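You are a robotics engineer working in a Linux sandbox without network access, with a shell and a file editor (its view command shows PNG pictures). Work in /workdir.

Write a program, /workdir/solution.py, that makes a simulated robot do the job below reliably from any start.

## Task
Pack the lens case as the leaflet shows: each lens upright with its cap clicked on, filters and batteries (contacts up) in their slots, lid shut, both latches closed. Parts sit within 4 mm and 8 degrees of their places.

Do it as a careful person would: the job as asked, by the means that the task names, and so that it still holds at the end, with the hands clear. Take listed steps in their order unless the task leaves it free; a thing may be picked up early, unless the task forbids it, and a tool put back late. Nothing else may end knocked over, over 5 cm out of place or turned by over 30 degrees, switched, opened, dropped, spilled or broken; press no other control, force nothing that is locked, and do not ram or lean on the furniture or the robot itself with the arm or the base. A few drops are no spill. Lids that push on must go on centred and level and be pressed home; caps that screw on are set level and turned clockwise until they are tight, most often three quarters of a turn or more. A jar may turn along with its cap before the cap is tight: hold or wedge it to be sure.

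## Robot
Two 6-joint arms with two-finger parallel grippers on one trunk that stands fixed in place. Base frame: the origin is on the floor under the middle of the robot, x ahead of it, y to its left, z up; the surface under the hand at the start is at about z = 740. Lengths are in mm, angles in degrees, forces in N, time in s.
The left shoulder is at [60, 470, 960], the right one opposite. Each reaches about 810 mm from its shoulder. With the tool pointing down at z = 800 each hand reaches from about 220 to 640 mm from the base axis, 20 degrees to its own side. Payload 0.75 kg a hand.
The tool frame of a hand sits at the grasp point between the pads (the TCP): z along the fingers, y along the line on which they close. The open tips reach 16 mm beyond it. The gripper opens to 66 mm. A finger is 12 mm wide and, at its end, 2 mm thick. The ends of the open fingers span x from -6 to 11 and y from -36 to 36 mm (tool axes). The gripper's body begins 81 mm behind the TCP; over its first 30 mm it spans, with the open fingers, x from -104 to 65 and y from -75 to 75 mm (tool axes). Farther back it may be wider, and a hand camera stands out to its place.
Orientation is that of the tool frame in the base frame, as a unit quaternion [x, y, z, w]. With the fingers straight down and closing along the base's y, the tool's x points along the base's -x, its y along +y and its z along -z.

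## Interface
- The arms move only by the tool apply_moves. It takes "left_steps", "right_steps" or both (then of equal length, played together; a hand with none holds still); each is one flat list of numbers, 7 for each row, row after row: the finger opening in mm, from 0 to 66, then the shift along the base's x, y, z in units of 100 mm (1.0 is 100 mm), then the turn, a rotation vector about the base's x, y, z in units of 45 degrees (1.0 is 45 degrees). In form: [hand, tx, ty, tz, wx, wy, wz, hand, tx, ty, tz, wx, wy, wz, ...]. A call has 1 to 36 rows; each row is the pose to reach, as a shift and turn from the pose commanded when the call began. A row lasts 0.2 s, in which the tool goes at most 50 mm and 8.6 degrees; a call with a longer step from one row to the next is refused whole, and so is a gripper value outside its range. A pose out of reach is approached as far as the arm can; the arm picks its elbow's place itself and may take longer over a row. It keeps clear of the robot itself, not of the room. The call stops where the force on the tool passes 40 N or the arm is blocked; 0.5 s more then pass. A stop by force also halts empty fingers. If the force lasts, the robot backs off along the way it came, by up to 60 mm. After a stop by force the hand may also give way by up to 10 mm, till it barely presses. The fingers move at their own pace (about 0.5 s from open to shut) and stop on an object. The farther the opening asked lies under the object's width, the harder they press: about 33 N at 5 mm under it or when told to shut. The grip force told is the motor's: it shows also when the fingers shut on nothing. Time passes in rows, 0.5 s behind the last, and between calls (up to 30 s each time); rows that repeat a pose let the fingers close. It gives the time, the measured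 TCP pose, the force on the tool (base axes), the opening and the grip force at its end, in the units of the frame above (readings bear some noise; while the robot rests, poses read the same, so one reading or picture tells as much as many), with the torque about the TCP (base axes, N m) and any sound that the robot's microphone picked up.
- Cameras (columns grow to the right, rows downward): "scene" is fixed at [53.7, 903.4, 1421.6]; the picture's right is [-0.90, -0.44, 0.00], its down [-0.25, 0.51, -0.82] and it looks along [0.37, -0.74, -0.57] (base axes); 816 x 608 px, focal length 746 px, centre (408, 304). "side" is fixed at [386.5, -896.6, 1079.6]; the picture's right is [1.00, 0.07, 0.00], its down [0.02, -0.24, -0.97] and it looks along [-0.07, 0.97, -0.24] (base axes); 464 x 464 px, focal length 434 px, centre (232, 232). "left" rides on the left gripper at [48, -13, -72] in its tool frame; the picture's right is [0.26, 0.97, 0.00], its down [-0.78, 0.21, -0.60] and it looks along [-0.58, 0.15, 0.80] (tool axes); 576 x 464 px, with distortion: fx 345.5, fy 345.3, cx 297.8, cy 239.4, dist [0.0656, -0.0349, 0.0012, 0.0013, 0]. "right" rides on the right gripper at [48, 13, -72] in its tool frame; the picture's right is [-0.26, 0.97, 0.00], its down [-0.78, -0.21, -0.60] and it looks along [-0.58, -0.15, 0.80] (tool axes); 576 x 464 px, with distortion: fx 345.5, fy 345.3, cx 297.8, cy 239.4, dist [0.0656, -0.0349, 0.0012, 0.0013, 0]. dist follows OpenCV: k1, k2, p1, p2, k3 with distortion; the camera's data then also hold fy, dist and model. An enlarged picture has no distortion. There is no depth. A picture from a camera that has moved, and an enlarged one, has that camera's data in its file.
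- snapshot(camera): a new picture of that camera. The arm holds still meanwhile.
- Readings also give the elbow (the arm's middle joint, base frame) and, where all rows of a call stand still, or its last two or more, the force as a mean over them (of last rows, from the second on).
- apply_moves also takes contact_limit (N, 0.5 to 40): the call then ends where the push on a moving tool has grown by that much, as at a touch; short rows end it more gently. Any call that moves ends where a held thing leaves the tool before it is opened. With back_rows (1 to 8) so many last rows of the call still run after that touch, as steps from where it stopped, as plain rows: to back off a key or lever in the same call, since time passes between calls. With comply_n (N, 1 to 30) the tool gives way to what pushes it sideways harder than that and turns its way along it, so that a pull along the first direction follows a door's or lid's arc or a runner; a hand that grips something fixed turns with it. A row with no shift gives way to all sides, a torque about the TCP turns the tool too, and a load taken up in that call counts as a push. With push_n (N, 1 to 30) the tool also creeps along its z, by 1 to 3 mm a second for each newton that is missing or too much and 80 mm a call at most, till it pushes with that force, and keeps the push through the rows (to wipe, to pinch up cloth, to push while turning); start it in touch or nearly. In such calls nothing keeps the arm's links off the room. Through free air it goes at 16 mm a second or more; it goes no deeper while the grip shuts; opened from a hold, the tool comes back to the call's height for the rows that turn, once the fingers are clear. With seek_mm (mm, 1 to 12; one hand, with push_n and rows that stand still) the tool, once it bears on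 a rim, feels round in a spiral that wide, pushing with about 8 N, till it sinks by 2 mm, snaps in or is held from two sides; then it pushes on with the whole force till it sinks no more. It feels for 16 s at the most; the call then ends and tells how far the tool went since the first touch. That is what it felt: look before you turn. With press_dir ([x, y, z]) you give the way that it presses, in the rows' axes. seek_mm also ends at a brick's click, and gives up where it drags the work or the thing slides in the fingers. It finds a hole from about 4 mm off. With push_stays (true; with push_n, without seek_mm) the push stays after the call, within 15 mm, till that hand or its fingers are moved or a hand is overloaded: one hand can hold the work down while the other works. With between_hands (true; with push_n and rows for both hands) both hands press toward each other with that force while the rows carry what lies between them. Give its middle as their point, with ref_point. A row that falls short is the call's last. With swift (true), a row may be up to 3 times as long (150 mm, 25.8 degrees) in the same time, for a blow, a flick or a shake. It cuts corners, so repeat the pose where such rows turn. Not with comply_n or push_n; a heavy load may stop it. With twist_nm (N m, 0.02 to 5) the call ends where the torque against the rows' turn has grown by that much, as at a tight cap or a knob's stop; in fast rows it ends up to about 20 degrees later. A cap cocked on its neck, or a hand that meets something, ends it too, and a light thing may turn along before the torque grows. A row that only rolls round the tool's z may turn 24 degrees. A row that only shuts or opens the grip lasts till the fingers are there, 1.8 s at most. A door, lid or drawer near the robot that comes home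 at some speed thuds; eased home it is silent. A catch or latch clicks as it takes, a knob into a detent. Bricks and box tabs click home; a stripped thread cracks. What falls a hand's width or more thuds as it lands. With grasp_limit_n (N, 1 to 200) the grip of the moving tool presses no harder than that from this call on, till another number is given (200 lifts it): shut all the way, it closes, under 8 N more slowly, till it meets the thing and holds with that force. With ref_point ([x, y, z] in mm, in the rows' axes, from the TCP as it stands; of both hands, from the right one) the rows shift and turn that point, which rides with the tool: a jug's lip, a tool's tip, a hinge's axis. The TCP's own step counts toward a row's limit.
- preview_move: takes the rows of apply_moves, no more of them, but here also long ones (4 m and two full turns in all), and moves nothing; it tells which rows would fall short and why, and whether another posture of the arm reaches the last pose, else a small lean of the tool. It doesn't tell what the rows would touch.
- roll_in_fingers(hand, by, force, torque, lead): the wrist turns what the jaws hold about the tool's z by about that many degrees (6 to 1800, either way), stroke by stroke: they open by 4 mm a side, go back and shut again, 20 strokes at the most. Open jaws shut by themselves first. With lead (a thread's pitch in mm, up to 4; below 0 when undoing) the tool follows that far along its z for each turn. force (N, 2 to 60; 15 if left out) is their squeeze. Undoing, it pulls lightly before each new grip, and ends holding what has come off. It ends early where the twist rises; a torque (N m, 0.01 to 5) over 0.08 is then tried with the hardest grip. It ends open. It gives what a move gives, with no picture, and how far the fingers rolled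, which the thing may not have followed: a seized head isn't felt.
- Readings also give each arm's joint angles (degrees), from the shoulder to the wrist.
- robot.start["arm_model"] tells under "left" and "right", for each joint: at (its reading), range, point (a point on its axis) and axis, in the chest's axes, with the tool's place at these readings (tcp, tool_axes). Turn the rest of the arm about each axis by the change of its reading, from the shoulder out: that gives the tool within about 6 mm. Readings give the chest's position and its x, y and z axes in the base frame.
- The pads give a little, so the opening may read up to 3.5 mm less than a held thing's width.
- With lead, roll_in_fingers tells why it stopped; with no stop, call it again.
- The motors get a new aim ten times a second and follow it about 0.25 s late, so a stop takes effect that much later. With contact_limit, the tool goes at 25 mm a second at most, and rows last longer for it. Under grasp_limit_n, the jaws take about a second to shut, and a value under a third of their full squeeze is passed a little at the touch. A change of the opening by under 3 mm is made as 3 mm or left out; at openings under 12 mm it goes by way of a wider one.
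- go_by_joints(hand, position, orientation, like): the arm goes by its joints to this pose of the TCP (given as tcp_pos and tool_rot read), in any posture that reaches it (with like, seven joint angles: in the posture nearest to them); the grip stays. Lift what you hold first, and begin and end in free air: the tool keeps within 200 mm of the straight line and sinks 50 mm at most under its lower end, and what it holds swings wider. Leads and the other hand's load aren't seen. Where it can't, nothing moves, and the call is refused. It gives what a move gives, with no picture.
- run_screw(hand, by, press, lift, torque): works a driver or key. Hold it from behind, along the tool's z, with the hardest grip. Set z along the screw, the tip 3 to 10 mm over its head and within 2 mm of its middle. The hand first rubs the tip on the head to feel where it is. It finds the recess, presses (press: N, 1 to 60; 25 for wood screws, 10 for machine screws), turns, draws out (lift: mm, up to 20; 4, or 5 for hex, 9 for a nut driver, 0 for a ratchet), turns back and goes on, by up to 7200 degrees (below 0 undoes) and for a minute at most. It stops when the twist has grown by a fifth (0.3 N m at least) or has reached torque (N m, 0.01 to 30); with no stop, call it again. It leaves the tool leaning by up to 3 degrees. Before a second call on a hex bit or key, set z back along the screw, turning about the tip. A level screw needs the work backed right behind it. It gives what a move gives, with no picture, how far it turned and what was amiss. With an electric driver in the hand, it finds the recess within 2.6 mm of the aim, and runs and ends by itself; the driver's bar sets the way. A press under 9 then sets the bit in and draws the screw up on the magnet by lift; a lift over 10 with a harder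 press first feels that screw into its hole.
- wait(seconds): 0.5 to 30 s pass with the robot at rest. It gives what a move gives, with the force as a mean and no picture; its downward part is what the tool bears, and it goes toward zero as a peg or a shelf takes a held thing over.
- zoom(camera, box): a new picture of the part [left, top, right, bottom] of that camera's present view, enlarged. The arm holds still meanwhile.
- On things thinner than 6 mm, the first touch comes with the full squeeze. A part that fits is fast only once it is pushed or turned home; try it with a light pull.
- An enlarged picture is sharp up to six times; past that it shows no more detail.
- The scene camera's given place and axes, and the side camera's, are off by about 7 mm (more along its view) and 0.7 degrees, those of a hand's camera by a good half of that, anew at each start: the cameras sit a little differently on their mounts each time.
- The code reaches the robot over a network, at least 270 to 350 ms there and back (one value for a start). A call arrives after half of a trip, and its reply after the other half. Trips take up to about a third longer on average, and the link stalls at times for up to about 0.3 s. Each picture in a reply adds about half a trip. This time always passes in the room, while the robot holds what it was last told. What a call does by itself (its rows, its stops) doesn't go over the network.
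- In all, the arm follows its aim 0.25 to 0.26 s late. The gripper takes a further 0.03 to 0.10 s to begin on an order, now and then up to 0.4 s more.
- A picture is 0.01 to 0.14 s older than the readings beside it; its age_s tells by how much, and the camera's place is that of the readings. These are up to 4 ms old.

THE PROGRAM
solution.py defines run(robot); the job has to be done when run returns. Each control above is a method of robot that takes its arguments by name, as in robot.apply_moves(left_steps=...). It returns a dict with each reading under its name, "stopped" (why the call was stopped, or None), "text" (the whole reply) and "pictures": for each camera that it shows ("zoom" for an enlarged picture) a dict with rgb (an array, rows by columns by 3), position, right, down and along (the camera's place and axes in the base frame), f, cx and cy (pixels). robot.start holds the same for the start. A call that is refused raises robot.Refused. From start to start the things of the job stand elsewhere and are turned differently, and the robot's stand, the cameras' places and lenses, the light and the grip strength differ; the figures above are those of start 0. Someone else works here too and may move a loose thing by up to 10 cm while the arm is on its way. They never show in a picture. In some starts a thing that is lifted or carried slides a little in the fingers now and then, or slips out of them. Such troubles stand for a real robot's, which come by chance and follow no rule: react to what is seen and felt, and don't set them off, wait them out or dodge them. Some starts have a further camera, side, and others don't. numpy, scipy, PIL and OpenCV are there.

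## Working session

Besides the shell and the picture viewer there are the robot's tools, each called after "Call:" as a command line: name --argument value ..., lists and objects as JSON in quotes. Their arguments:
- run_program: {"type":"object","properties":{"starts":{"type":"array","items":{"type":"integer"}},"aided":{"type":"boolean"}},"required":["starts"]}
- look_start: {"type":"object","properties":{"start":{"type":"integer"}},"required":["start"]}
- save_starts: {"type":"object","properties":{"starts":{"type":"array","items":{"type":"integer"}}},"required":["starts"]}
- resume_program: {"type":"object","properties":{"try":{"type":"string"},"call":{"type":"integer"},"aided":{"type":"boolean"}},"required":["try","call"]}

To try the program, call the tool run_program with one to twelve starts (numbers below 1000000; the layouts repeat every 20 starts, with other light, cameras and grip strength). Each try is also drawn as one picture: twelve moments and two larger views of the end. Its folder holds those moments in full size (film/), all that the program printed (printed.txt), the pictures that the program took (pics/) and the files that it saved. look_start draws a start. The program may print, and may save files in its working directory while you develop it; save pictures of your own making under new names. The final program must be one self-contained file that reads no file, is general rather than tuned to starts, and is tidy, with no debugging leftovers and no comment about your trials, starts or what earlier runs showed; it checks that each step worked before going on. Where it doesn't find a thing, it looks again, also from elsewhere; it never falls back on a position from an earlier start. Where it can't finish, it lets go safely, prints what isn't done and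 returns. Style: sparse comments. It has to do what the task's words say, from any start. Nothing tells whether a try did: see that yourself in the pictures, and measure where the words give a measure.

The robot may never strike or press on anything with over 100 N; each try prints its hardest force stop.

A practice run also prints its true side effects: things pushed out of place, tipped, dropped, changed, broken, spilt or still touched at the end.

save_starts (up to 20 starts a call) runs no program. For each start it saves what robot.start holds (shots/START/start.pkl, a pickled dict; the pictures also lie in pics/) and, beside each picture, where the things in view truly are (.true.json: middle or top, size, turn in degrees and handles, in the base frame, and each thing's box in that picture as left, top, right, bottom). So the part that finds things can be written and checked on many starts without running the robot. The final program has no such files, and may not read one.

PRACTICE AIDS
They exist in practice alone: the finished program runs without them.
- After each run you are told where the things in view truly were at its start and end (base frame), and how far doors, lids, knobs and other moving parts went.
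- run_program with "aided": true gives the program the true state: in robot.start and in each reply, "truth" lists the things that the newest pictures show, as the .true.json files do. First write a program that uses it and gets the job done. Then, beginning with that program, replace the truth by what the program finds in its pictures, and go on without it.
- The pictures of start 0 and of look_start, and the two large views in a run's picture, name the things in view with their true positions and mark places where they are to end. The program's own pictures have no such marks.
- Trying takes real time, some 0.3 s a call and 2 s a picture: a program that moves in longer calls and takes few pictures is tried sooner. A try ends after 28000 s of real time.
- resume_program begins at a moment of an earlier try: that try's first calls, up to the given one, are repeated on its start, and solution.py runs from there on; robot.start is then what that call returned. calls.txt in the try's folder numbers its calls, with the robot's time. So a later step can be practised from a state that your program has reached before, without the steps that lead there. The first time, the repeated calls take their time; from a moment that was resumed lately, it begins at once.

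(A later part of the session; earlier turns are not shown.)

View /workdir/tmp/m.png

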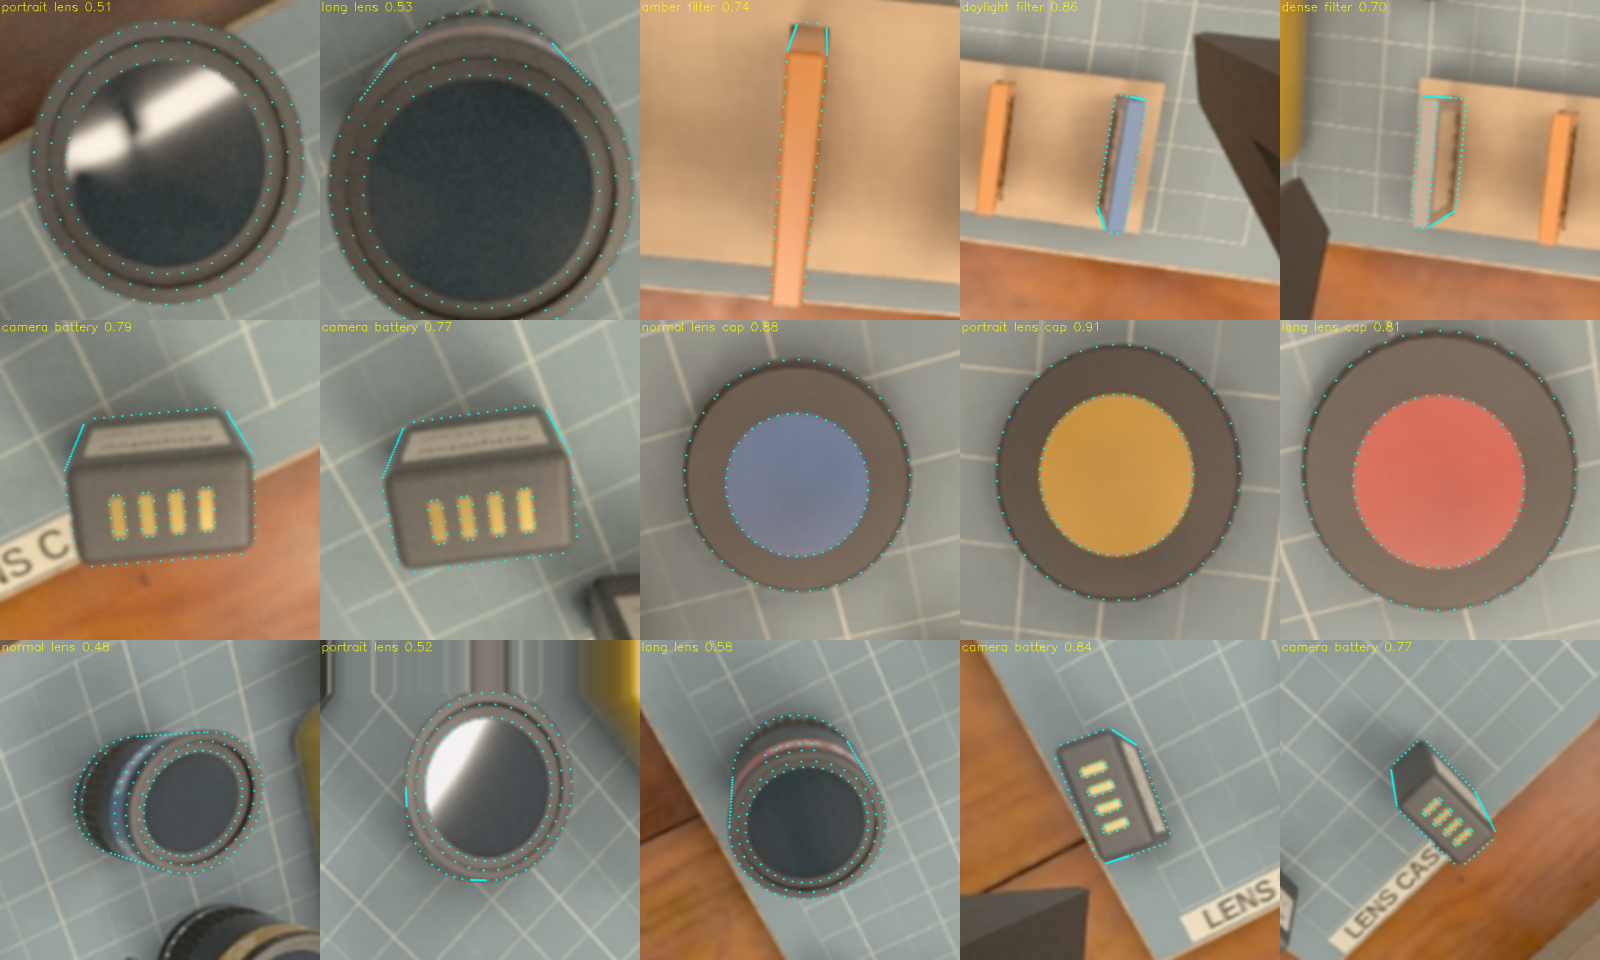

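```bash
cd /workdir; ls; ls src exp tools tmp | head -120; wc -l src/*.py exp/lab.py
```

```text
exp
old
pics
runs
shots
solution.py
src
start0
tmp
tools
exp:
basic.py
e1.py
e10.py
e11.py
e12.py
e13.py
e14.py
e15.py
e16.py
e2.py
e3.py
e4.py
e5.py
e6.py
e7.py
e8.py
e9.py
lab.py

src:
calib.py
edges.py
gripper.py
hand.py
kin.py
kit.py
parts.py
plan.py
shapes.py
view.py

tmp:
G.pkl
G3.pkl
colours.pkl
creep.py
e3.py
err.py
m.png
mounts.pkl
poses.pkl
poses2.pkl
poses3.pkl
stiff.py
t.py
t1.py
t2.py
t3.py
t4.py

tools:
b.sh
ba.py
ba2.py
ba3.py
build.py
dev.py
fake.py
fing.py
layouts.py
layouts2.py
mont.py
   69 src/calib.py
  131 src/edges.py
   62 src/gripper.py
  165 src/hand.py
  119 src/kin.py
  119 src/kit.py
  138 src/parts.py
  118 src/plan.py
   95 src/shapes.py
   67 src/view.py
  139 exp/lab.py
 1222 total
```

```bash
cd /workdir; cat src/kin.py src/view.py src/edges.py src/shapes.py
```

```text
import numpy as np
from scipy.spatial.transform import Rotation

UP = np.array([0.0, 0.0, 1.0])


def unit(v):
    v = np.asarray(v, float)
    return v / (np.linalg.norm(v, axis=-1, keepdims=True) + 1e-12)


def rot(v):
    """Rotation matrix of a rotation vector in radians."""
    x, y, z = v
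    a = (x * x + y * y + z * z) ** 0.5
    K = np.array([[0, -z, y], [z, 0, -x], [-y, x, 0]], float)
    if a < 1e-9:
        return np.eye(3) + K
    return np.eye(3) + np.sin(a) / a * K + (1 - np.cos(a)) / (a * a) * K @ K


def rotvec(R):
    return Rotation.from_matrix(R).as_rotvec()


def rx(deg):
    return rot((np.radians(deg), 0, 0))


def ry(deg):
    return rot((0, np.radians(deg), 0))


def rz(deg):
    return rot((0, 0, np.radians(deg)))


def pose(R=None, p=(0, 0, 0)):
    T = np.eye(4)
    if R is not None:
        T[:3, :3] = R
    T[:3, 3] = p
    return T


def inv(T):
    return pose(T[:3, :3].T, -T[:3, :3].T @ T[:3, 3])


def carry(T, pts):
    return np.asarray(pts) @ T[:3, :3].T + T[:3, 3]


def shifted(T, d):
    return pose(T[:3, :3], T[:3, 3] + d)


def angle_between(A, B):
    return float(np.degrees(np.arccos(np.clip((np.trace(A[:3, :3].T @ B[:3, :3]) - 1) / 2, -1, 1))))


def tool_rot(heading, tilt, spin=0.0):
    """Fingers lean by tilt towards heading; with spin 0 the camera is on that far side."""
    return rz(heading) @ ry(-tilt) @ np.diag([1.0, -1.0, -1.0]) @ rz(spin)


class Chain:
    """Kinematics of one arm; angles are six joint readings in degrees."""
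    ORDER = [0, 1, 3, 4, 5, 6]

    def __init__(self, model, chest):
        P = np.array(model["point"])[self.ORDER]
        A = unit(np.array(model["axis"])[self.ORDER])
        at = np.array(model["at"])[self.ORDER]
        self.range = np.array(model["range"])[self.ORDER]
        self.shoulder = P[1] + chest
        tcp, tool_z = np.array(model["tcp"]), np.array(model["tool_axes"])[2]
        upper, fore = P[2] - P[1], P[4] - P[2]
        self.upper, self.fore = np.linalg.norm(upper), np.linalg.norm(fore)
        self.hand = np.linalg.norm(tcp - P[4])
        self.crank = np.degrees(np.arccos(upper[2] / self.upper)) * np.sign(np.cross(UP, upper) @ A[1]) - at[1]
        self.sign = np.array([np.sign(A[0, 2]), 1, 1, np.sign(A[3] @ fore), 1, np.sign(A[5] @ tool_z)])

    def frames(self, q):
        a = np.asarray(q) * self.sign
        R0 = rz(a[0])
        elbow = self.shoulder + R0 @ ry(a[1] + self.crank)[:, 2] * self.upper
        R2 = R0 @ ry(a[1] + a[2])
        wrist = elbow + R2[:, 2] * self.fore
        R3 = R2 @ rz(a[3])
        R5 = R3 @ ry(a[4]) @ rz(a[5])
        axes = np.array([UP, R0[:, 1], R0[:, 1], R2[:, 2], R3[:, 1], R5[:, 2]]) * self.sign[:, None]
        points = np.array([self.shoulder, self.shoulder, elbow, wrist, wrist, wrist])
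        return pose(R5, wrist + R5[:, 2] * self.hand), axes, points

    def fk(self, q):
        return self.frames(q)[0]

    def ik(self, T, near=None):
        """Elbow-up solution with the wrist bent downwards, or None where out of reach."""
        w = T[:3, 3] - T[:3, 2] * self.hand - self.shoulder
        d = np.linalg.norm(w)
        if not 60 < d < self.upper + self.fore - 0.5:
            return None
        yaw = np.degrees(np.arctan2(w[1], w[0]))
        line = np.degrees(np.arccos(w[2] / d))
        up = line - np.degrees(np.arccos((self.upper ** 2 + d * d - self.fore ** 2) / (2 * self.upper * d)))
        fo = line + np.degrees(np.arccos((self.fore ** 2 + d * d - self.upper ** 2) / (2 * self.fore * d)))
        M = (rz(yaw) @ ry(fo)).T @ T[:3, :3]
        a = np.array([yaw, up - self.crank, fo - up + self.crank, np.degrees(np.arctan2(M[1, 2], M[0, 2])),
                      np.degrees(np.arccos(np.clip(M[2, 2], -1, 1))), np.degrees(np.arctan2(M[2, 1], -M[2, 0]))])
        q = a * self.sign
        if near is not None:
            q[[3, 5]] += 360 * np.round((near[[3, 5]] - q[[3, 5]]) / 360)
        return q

    def slack(self, q):
        """Degrees left to the nearest joint limit."""
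        return float(np.min(np.minimum(q - self.range[:, 0], self.range[:, 1] - q)))
import cv2
import numpy as np
from kin import *


class View:
    """One picture, freed of its lens's distortion; T is the camera's pose, blind marks pixels of no use."""

    def __init__(self, pic):
        self.h, self.w = pic["rgb"].shape[:2]
        self.f = np.array([pic["f"], pic.get("fy", pic["f"])])
        self.c = np.array([pic["cx"], pic["cy"]]) - 0.5
        K = np.array([[self.f[0], 0, self.c[0]], [0, self.f[1], self.c[1]], [0, 0, 1]])
        source = cv2.initUndistortRectifyMap(K, np.array(pic.get("dist", np.zeros(5))), None, K, (self.w, self.h),
                                             cv2.CV_32FC2)[0]
        rgb = cv2.remap(np.float32(pic["rgb"]), source, None, cv2.INTER_CUBIC, borderMode=cv2.BORDER_REPLICATE)
        self.img = cv2.GaussianBlur(np.maximum(rgb, 0), (0, 0), 0.7)
        self.blind = np.uint8(~self.inside(source, 0))
        axes = np.array([pic["right"], pic["down"], pic["along"]]).T
        self.read = pose(Rotation.from_matrix(axes).as_matrix(), pic["position"])
        self.T = self.read.copy()

    @property
    def eye(self):
        return self.T[:3, 3]

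    def pixels(self, P):
        return np.clip(P[..., :2] / np.maximum(P[..., 2:], 1e-3), -9, 9) * self.f + self.c

    def project(self, pts, T=None):
        T = self.T if T is None else T
        return self.pixels((np.asarray(pts, float) - T[:3, 3]) @ T[:3, :3])

    def on_plane(self, px, z):
        d = np.column_stack([(px - self.c) / self.f, np.ones(len(px))]) @ self.T[:3, :3].T
        return self.eye + d * ((z - self.eye[2]) / np.minimum(d[:, 2:], -1e-3))

    def inside(self, px, margin=2):
        return (px[..., 0] > margin) & (px[..., 0] < self.w - 1 - margin) & \
               (px[..., 1] > margin) & (px[..., 1] < self.h - 1 - margin)

    def sees(self, pts, solids=()):
        px = self.project(pts)
        seen = self.inside(px, 3) & (sample(self.blind, px, True) == 0)
        for solid in solids:
            seen[seen] = ~solid.hides(self.eye, pts[seen])
        return seen

    def cover(self, clouds, grow=0):
        """Pixels that are blind or lie behind the convex hulls of clouds of points."""
        mask = np.zeros((self.h, self.w), np.uint8)
        for pts in clouds:
            Q = (pts - self.eye) @ self.T[:3, :3]
            Q = Q[Q[:, 2] > 4]
            if len(Q) > 2:
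                cv2.fillConvexPoly(mask, cv2.convexHull(np.round(self.pixels(Q)).astype(np.int32)), 1)
        return self.blind | cv2.dilate(mask, np.ones((2 * grow + 1,) * 2, np.uint8))


def sample(img, px, nearest=False):
    flat = np.float32(px).reshape(-1, 2)
    n = len(flat)
    padded = np.zeros((n // 512 * 512 + 512, 2), np.float32)
    padded[:n] = flat
    out = cv2.remap(img, padded.reshape(-1, 512, 2), None, cv2.INTER_NEAREST if nearest else cv2.INTER_LINEAR,
                    borderMode=cv2.BORDER_REPLICATE)
    return out.reshape((-1,) + img.shape[2:])[:n].reshape(px.shape[:-1] + img.shape[2:])
import cv2
import numpy as np
from view import *

GREY = np.ones(3) / 3 ** 0.5


class Outline:
    """Points on edges: place, tangent, outward direction, colour step (inside minus outside; zero for any)."""

    def __init__(self, P, D, out, colour=(0, 0, 0), ridge=False, weight=1.0):
        self.P = np.asarray(P, float).reshape(-1, 3)
        n = len(self.P)
        self.D, self.out, self.colour = (np.broadcast_to(unit(a), (n, 3)) for a in (D, out, colour))
        self.ridge = np.broadcast_to(ridge, n)
        self.weight = np.broadcast_to(np.asarray(weight, float), n)

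    def parts(self):
        return self.P, self.D, self.out, self.colour, self.ridge, self.weight

    def __getitem__(self, keep):
        return Outline(*(a[keep] for a in self.parts()))

    def moved(self, T):
        R = T[:3, :3].T
        return Outline(carry(T, self.P), self.D @ R, self.out @ R, self.colour, self.ridge, self.weight)


def join(outlines):
    return Outline(*(np.concatenate(a) for a in zip(*(o.parts() for o in outlines))))


def segment(a, b, out, step, trim=0.0, **kw):
    a, b = np.asarray(a, float), np.asarray(b, float)
    length = np.linalg.norm(b - a)
    n = max(2, int(round((length - 2 * trim) / step)))
    s = (trim + (np.arange(n) + 0.5) / n * (length - 2 * trim)) / length
    return Outline(a + s[:, None] * (b - a), b - a, out, **kw)


def rectangle(centre, u, v, step, trim=0.8, **kw):
    c, u, v = (np.asarray(a, float) for a in (centre, u, v))
    return join([segment(c + a - b, c + a + b, a, step, trim, **kw) for a, b in ((u, v), (-u, v), (v, u), (-v, u))])


def circle(centre, r, n=48, **kw):
    a = (np.arange(n) + 0.5) * 2 * np.pi / n
    out = np.stack([np.cos(a), np.sin(a), 0 * a], 1)
    return Outline(np.asarray(centre) + r * out, np.cross(UP, out), out, **kw)


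class Matches:
    """Edges of a picture found across the outline of a body at pose B, up to three for each point."""
    FLOOR = 0.035

    def __init__(self, view, outline, reach, B=np.eye(4), hidden=None):
        hidden = view.blind if hidden is None else hidden
        px = view.project(carry(B, outline.P))
        keep = view.inside(px, 3) & (sample(hidden, px, True) == 0)
        o = outline[keep].moved(B)
        self.view, self.P, self.px, self.weight = view, outline.P[keep], px[keep], o.weight
        along = unit(view.project(o.P + 0.2 * o.D) - self.px)
        n = np.stack([-along[:, 1], along[:, 0]], 1)
        self.n = n * np.where(np.sum(n * (view.project(o.P + 0.2 * o.out) - self.px), 1) < 0, -1, 1)[:, None]
        reach = int(np.ceil(reach))
        steps = np.arange(-reach - 3, reach + 4)
        line = self.px[:, None] + steps[:, None] * self.n[:, None]
        profile = sum(sample(view.img, line + k * along[:, None]) for k in (-1.5, 0, 1.5)) / 3
        slope = (profile[:, 1:-3] - profile[:, 3:-1]) / 2
        bend = (2 * profile[:, 2:-2] - profile[:, :-4] - profile[:, 4:]) / 3
        change = np.where(o.ridge[:, None, None], bend, slope)
        signed = np.einsum("nkc,nc->nk", change, o.colour)
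        response = np.where(o.colour.any(1)[:, None], signed, np.linalg.norm(change, axis=2))
        a, b, c = response[:, :-2], response[:, 1:-1], response[:, 2:]
        strength = b / (profile[:, 3:-3].mean(2) + 25)
        good = (b > a) & (b >= c) & (strength > self.FLOOR) & view.inside(line[:, 3:-3], 1)
        strength = np.where(good & (sample(hidden, line[:, 3:-3], True) == 0), strength, 0)
        strength[strength < 0.25 * strength.max(1, initial=0)[:, None]] = 0
        offset = steps[3:-3] + np.clip(0.5 * (a - c) / np.minimum(a - 2 * b + c, -1e-6), -0.5, 0.5)
        best = np.argsort(-strength, 1)[:, :3]
        strength = np.take_along_axis(strength, best, 1)
        self.offset = np.where(strength > 0, np.take_along_axis(offset, best, 1), 1e3)
        self.clarity = np.minimum(1, strength / (3 * self.FLOOR))

    def residuals(self, P, T):
        """Pixels to the nearest found edge, its clarity, and how the pixels change as the points move."""
        Q = (P - T[:3, 3]) @ T[:3, :3]
        gaps = self.offset - np.sum((self.view.pixels(Q) - self.px) * self.n, 1)[:, None]
        pick = np.argmin(np.abs(gaps), 1)
        rows = np.arange(len(pick))
        g = self.n * self.view.f / np.maximum(Q[:, 2:], 1)
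        g = np.column_stack([g, -np.sum(g * Q[:, :2], 1) / np.maximum(Q[:, 2], 1)])
        return gaps[rows, pick], self.clarity[rows, pick] * self.weight, g @ T[:3, :3].T


def tukey(r, scale):
    return np.maximum(0, 1 - (r / scale) ** 2) ** 2


def nudged(T, x):
    """Shift by x[:3] mm and turn about the frame's own origin by x[3:] degrees, in world axes."""
    return pose(rot(np.radians(x[3:])) @ T[:3, :3], T[:3, 3] + x[:3])


def difference(T, T0):
    return np.concatenate([T[:3, 3] - T0[:3, 3], np.degrees(rotvec(T[:3, :3] @ T0[:3, :3].T))])


def fit(links, poses, priors, prior_info, scales):
    """Poses that lay outlines on their edges, with the edges' information matrix and a score for each link.

    A link is (matches, index of its camera's pose, index of its body's pose); None stands for a fixed one.
    """
    poses = list(poses)
    for step, scale in enumerate(list(scales) + [2.0]):
        info, pull, scores = np.zeros_like(prior_info), np.zeros(len(prior_info)), []
        for m, camera, body in links:
            P = m.P if body is None else carry(poses[body], m.P)
            r, w, g = m.residuals(P, m.view.T if camera is None else poses[camera])
            J = np.zeros((len(r), len(pull)))
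            for k, sign in ((camera, -1), (body, 1)):
                if k is not None:
                    J[:, 6 * k:6 * k + 6] = sign * np.column_stack([g, np.radians(np.cross(P - poses[k][:3, 3], g))])
            w = w * tukey(r, scale) / max(1.0, scale / 2) ** 2
            info, pull = info + (J.T * w) @ J, pull + (J.T * w) @ r
            scores.append(float(w.sum()))
        if step == len(scales):
            return poses, info, scores
        off = np.concatenate([difference(T, prior) for T, prior in zip(poses, priors)])
        x = np.linalg.solve(info + prior_info, pull - prior_info @ off)
        poses = [nudged(T, dx) for T, dx in zip(poses, x.reshape(-1, 6))]
import numpy as np
from edges import *

X, Y = np.eye(3)[:2]


class Solid:
    """A box or a cylinder round its z, by the pose of its middle and its half sizes."""

    def __init__(self, T, half, round_=False):
        self.T, self.half, self.round = T, np.asarray(half, float), round_

    def moved(self, T):
        return Solid(T @ self.T, self.half, self.round)

    def distance(self, pts):
        p = np.abs((pts - self.T[:3, 3]) @ self.T[:3, :3])
        if self.round:
            d = np.stack([np.hypot(p[..., 0], p[..., 1]) - self.half[0], p[..., 2] - self.half[2]], -1)
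        else:
            d = p - self.half
        return np.linalg.norm(np.maximum(d, 0), axis=-1) + np.minimum(d.max(-1), 0)

    def hides(self, eye, pts):
        a, d = (eye - self.T[:3, 3]) @ self.T[:3, :3], (pts - eye) @ self.T[:3, :3] + 1e-9
        low, high = (-self.half - a) / d, (self.half - a) / d
        if self.round:
            dd = np.sum(d[:, :2] ** 2, 1)
            middle = -(d[:, :2] @ a[:2]) / dd
            chord = np.sqrt(np.maximum(middle ** 2 - (a[:2] @ a[:2] - self.half[0] ** 2) / dd, 0))
            low[:, :2], high[:, :2] = (middle - chord)[:, None], (middle + chord)[:, None]
        enter, leave = np.minimum(low, high).max(1), np.maximum(low, high).min(1)
        return (enter < leave) & (leave > 0) & (enter < 0.995)

    def points(self, step=25.0):
        """Points all over the solid's surface."""
        axes = [np.linspace(-h, h, int(np.ceil(2 * h / step)) + 1) for h in self.half]
        if self.round:
            ends = [circle((0, 0, z), r, 12).P for z in axes[2][[0, -1]] for r in np.arange(step / 2, self.half[0], step)]
            P = np.concatenate([circle((0, 0, z), self.half[0], 20).P for z in axes[2]] + ends)
        else:
            P = np.stack(np.meshgrid(*axes), -1).reshape(-1, 3)
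            P = P[np.any(np.abs(P) > self.half - 1e-6, 1)]
        return carry(self.T, P)


def block(low, high):
    low, high = np.asarray(low, float), np.asarray(high, float)
    return Solid(pose(None, (low + high) / 2), (high - low) / 2)


class Contour:
    """Edges of a body, each between two faces a and b. Rims show as its silhouette, creases where both faces show."""

    def __init__(self):
        self.pieces = []

    def add(self, outline, a, b=None, rim=False, crease=0.0, bulge=0.0):
        n = len(outline.P)
        faces = [np.broadcast_to(v, (n, 3)) for v in (a, a if b is None else b)]
        self.pieces.append((outline, *faces, np.full(n, rim), np.full(n, crease), np.full(n, bulge)))
        outlines, *rest = zip(*self.pieces)
        self.all = join(outlines)
        self.a, self.b, self.rim, self.crease, self.bulge = map(np.concatenate, rest)
        return self

    def mark(self, outline, face):
        return self.add(outline, face, crease=1.0)

    def box(self, half, step, bulge=0.0, trim=2.0, crease=0.0, **kw):
        for u, v, w in (np.eye(3), np.eye(3)[[1, 2, 0]], np.eye(3)[[2, 0, 1]]):
            for a, b in ((u, v), (u, -v), (-u, v), (-u, -v)):
                middle = (a + b) * (half - bulge)
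                self.add(segment(middle - w * half, middle + w * half, a + b, step, trim, **kw), a, b, True, crease, bulge)
        return self

    def drum(self, r, low, high, n, step):
        for z, end in ((low, -UP), (high, UP)):
            ring = circle((0, 0, z), r, n)
            self.add(ring, end, ring.out, True)
        for z in np.arange(low + step / 2, high - step / 4, step):
            ring = circle((0, 0, z), r, n)
            self.add(Outline(ring.P, UP, ring.out), ring.out @ rz(180 / n), ring.out @ rz(-180 / n), True)
        return self

    def seen_from(self, eye):
        o = self.all
        ray = unit(eye - o.P)
        a, b = np.sum(self.a * ray, 1), np.sum(self.b * ray, 1)
        rim = self.rim & (a * b < 0)
        across = unit(np.cross(o.D, ray))
        across *= np.sign(np.sum(across * (self.a + self.b), 1))[:, None]
        out = np.where(rim[:, None], across, o.out)
        weight = np.where(rim, 1.0, self.crease * (np.minimum(a, b) > 0.22)) * o.weight
        return Outline(o.P + self.bulge[:, None] * out, o.D, out, o.colour, o.ridge, weight)[weight > 0]
```

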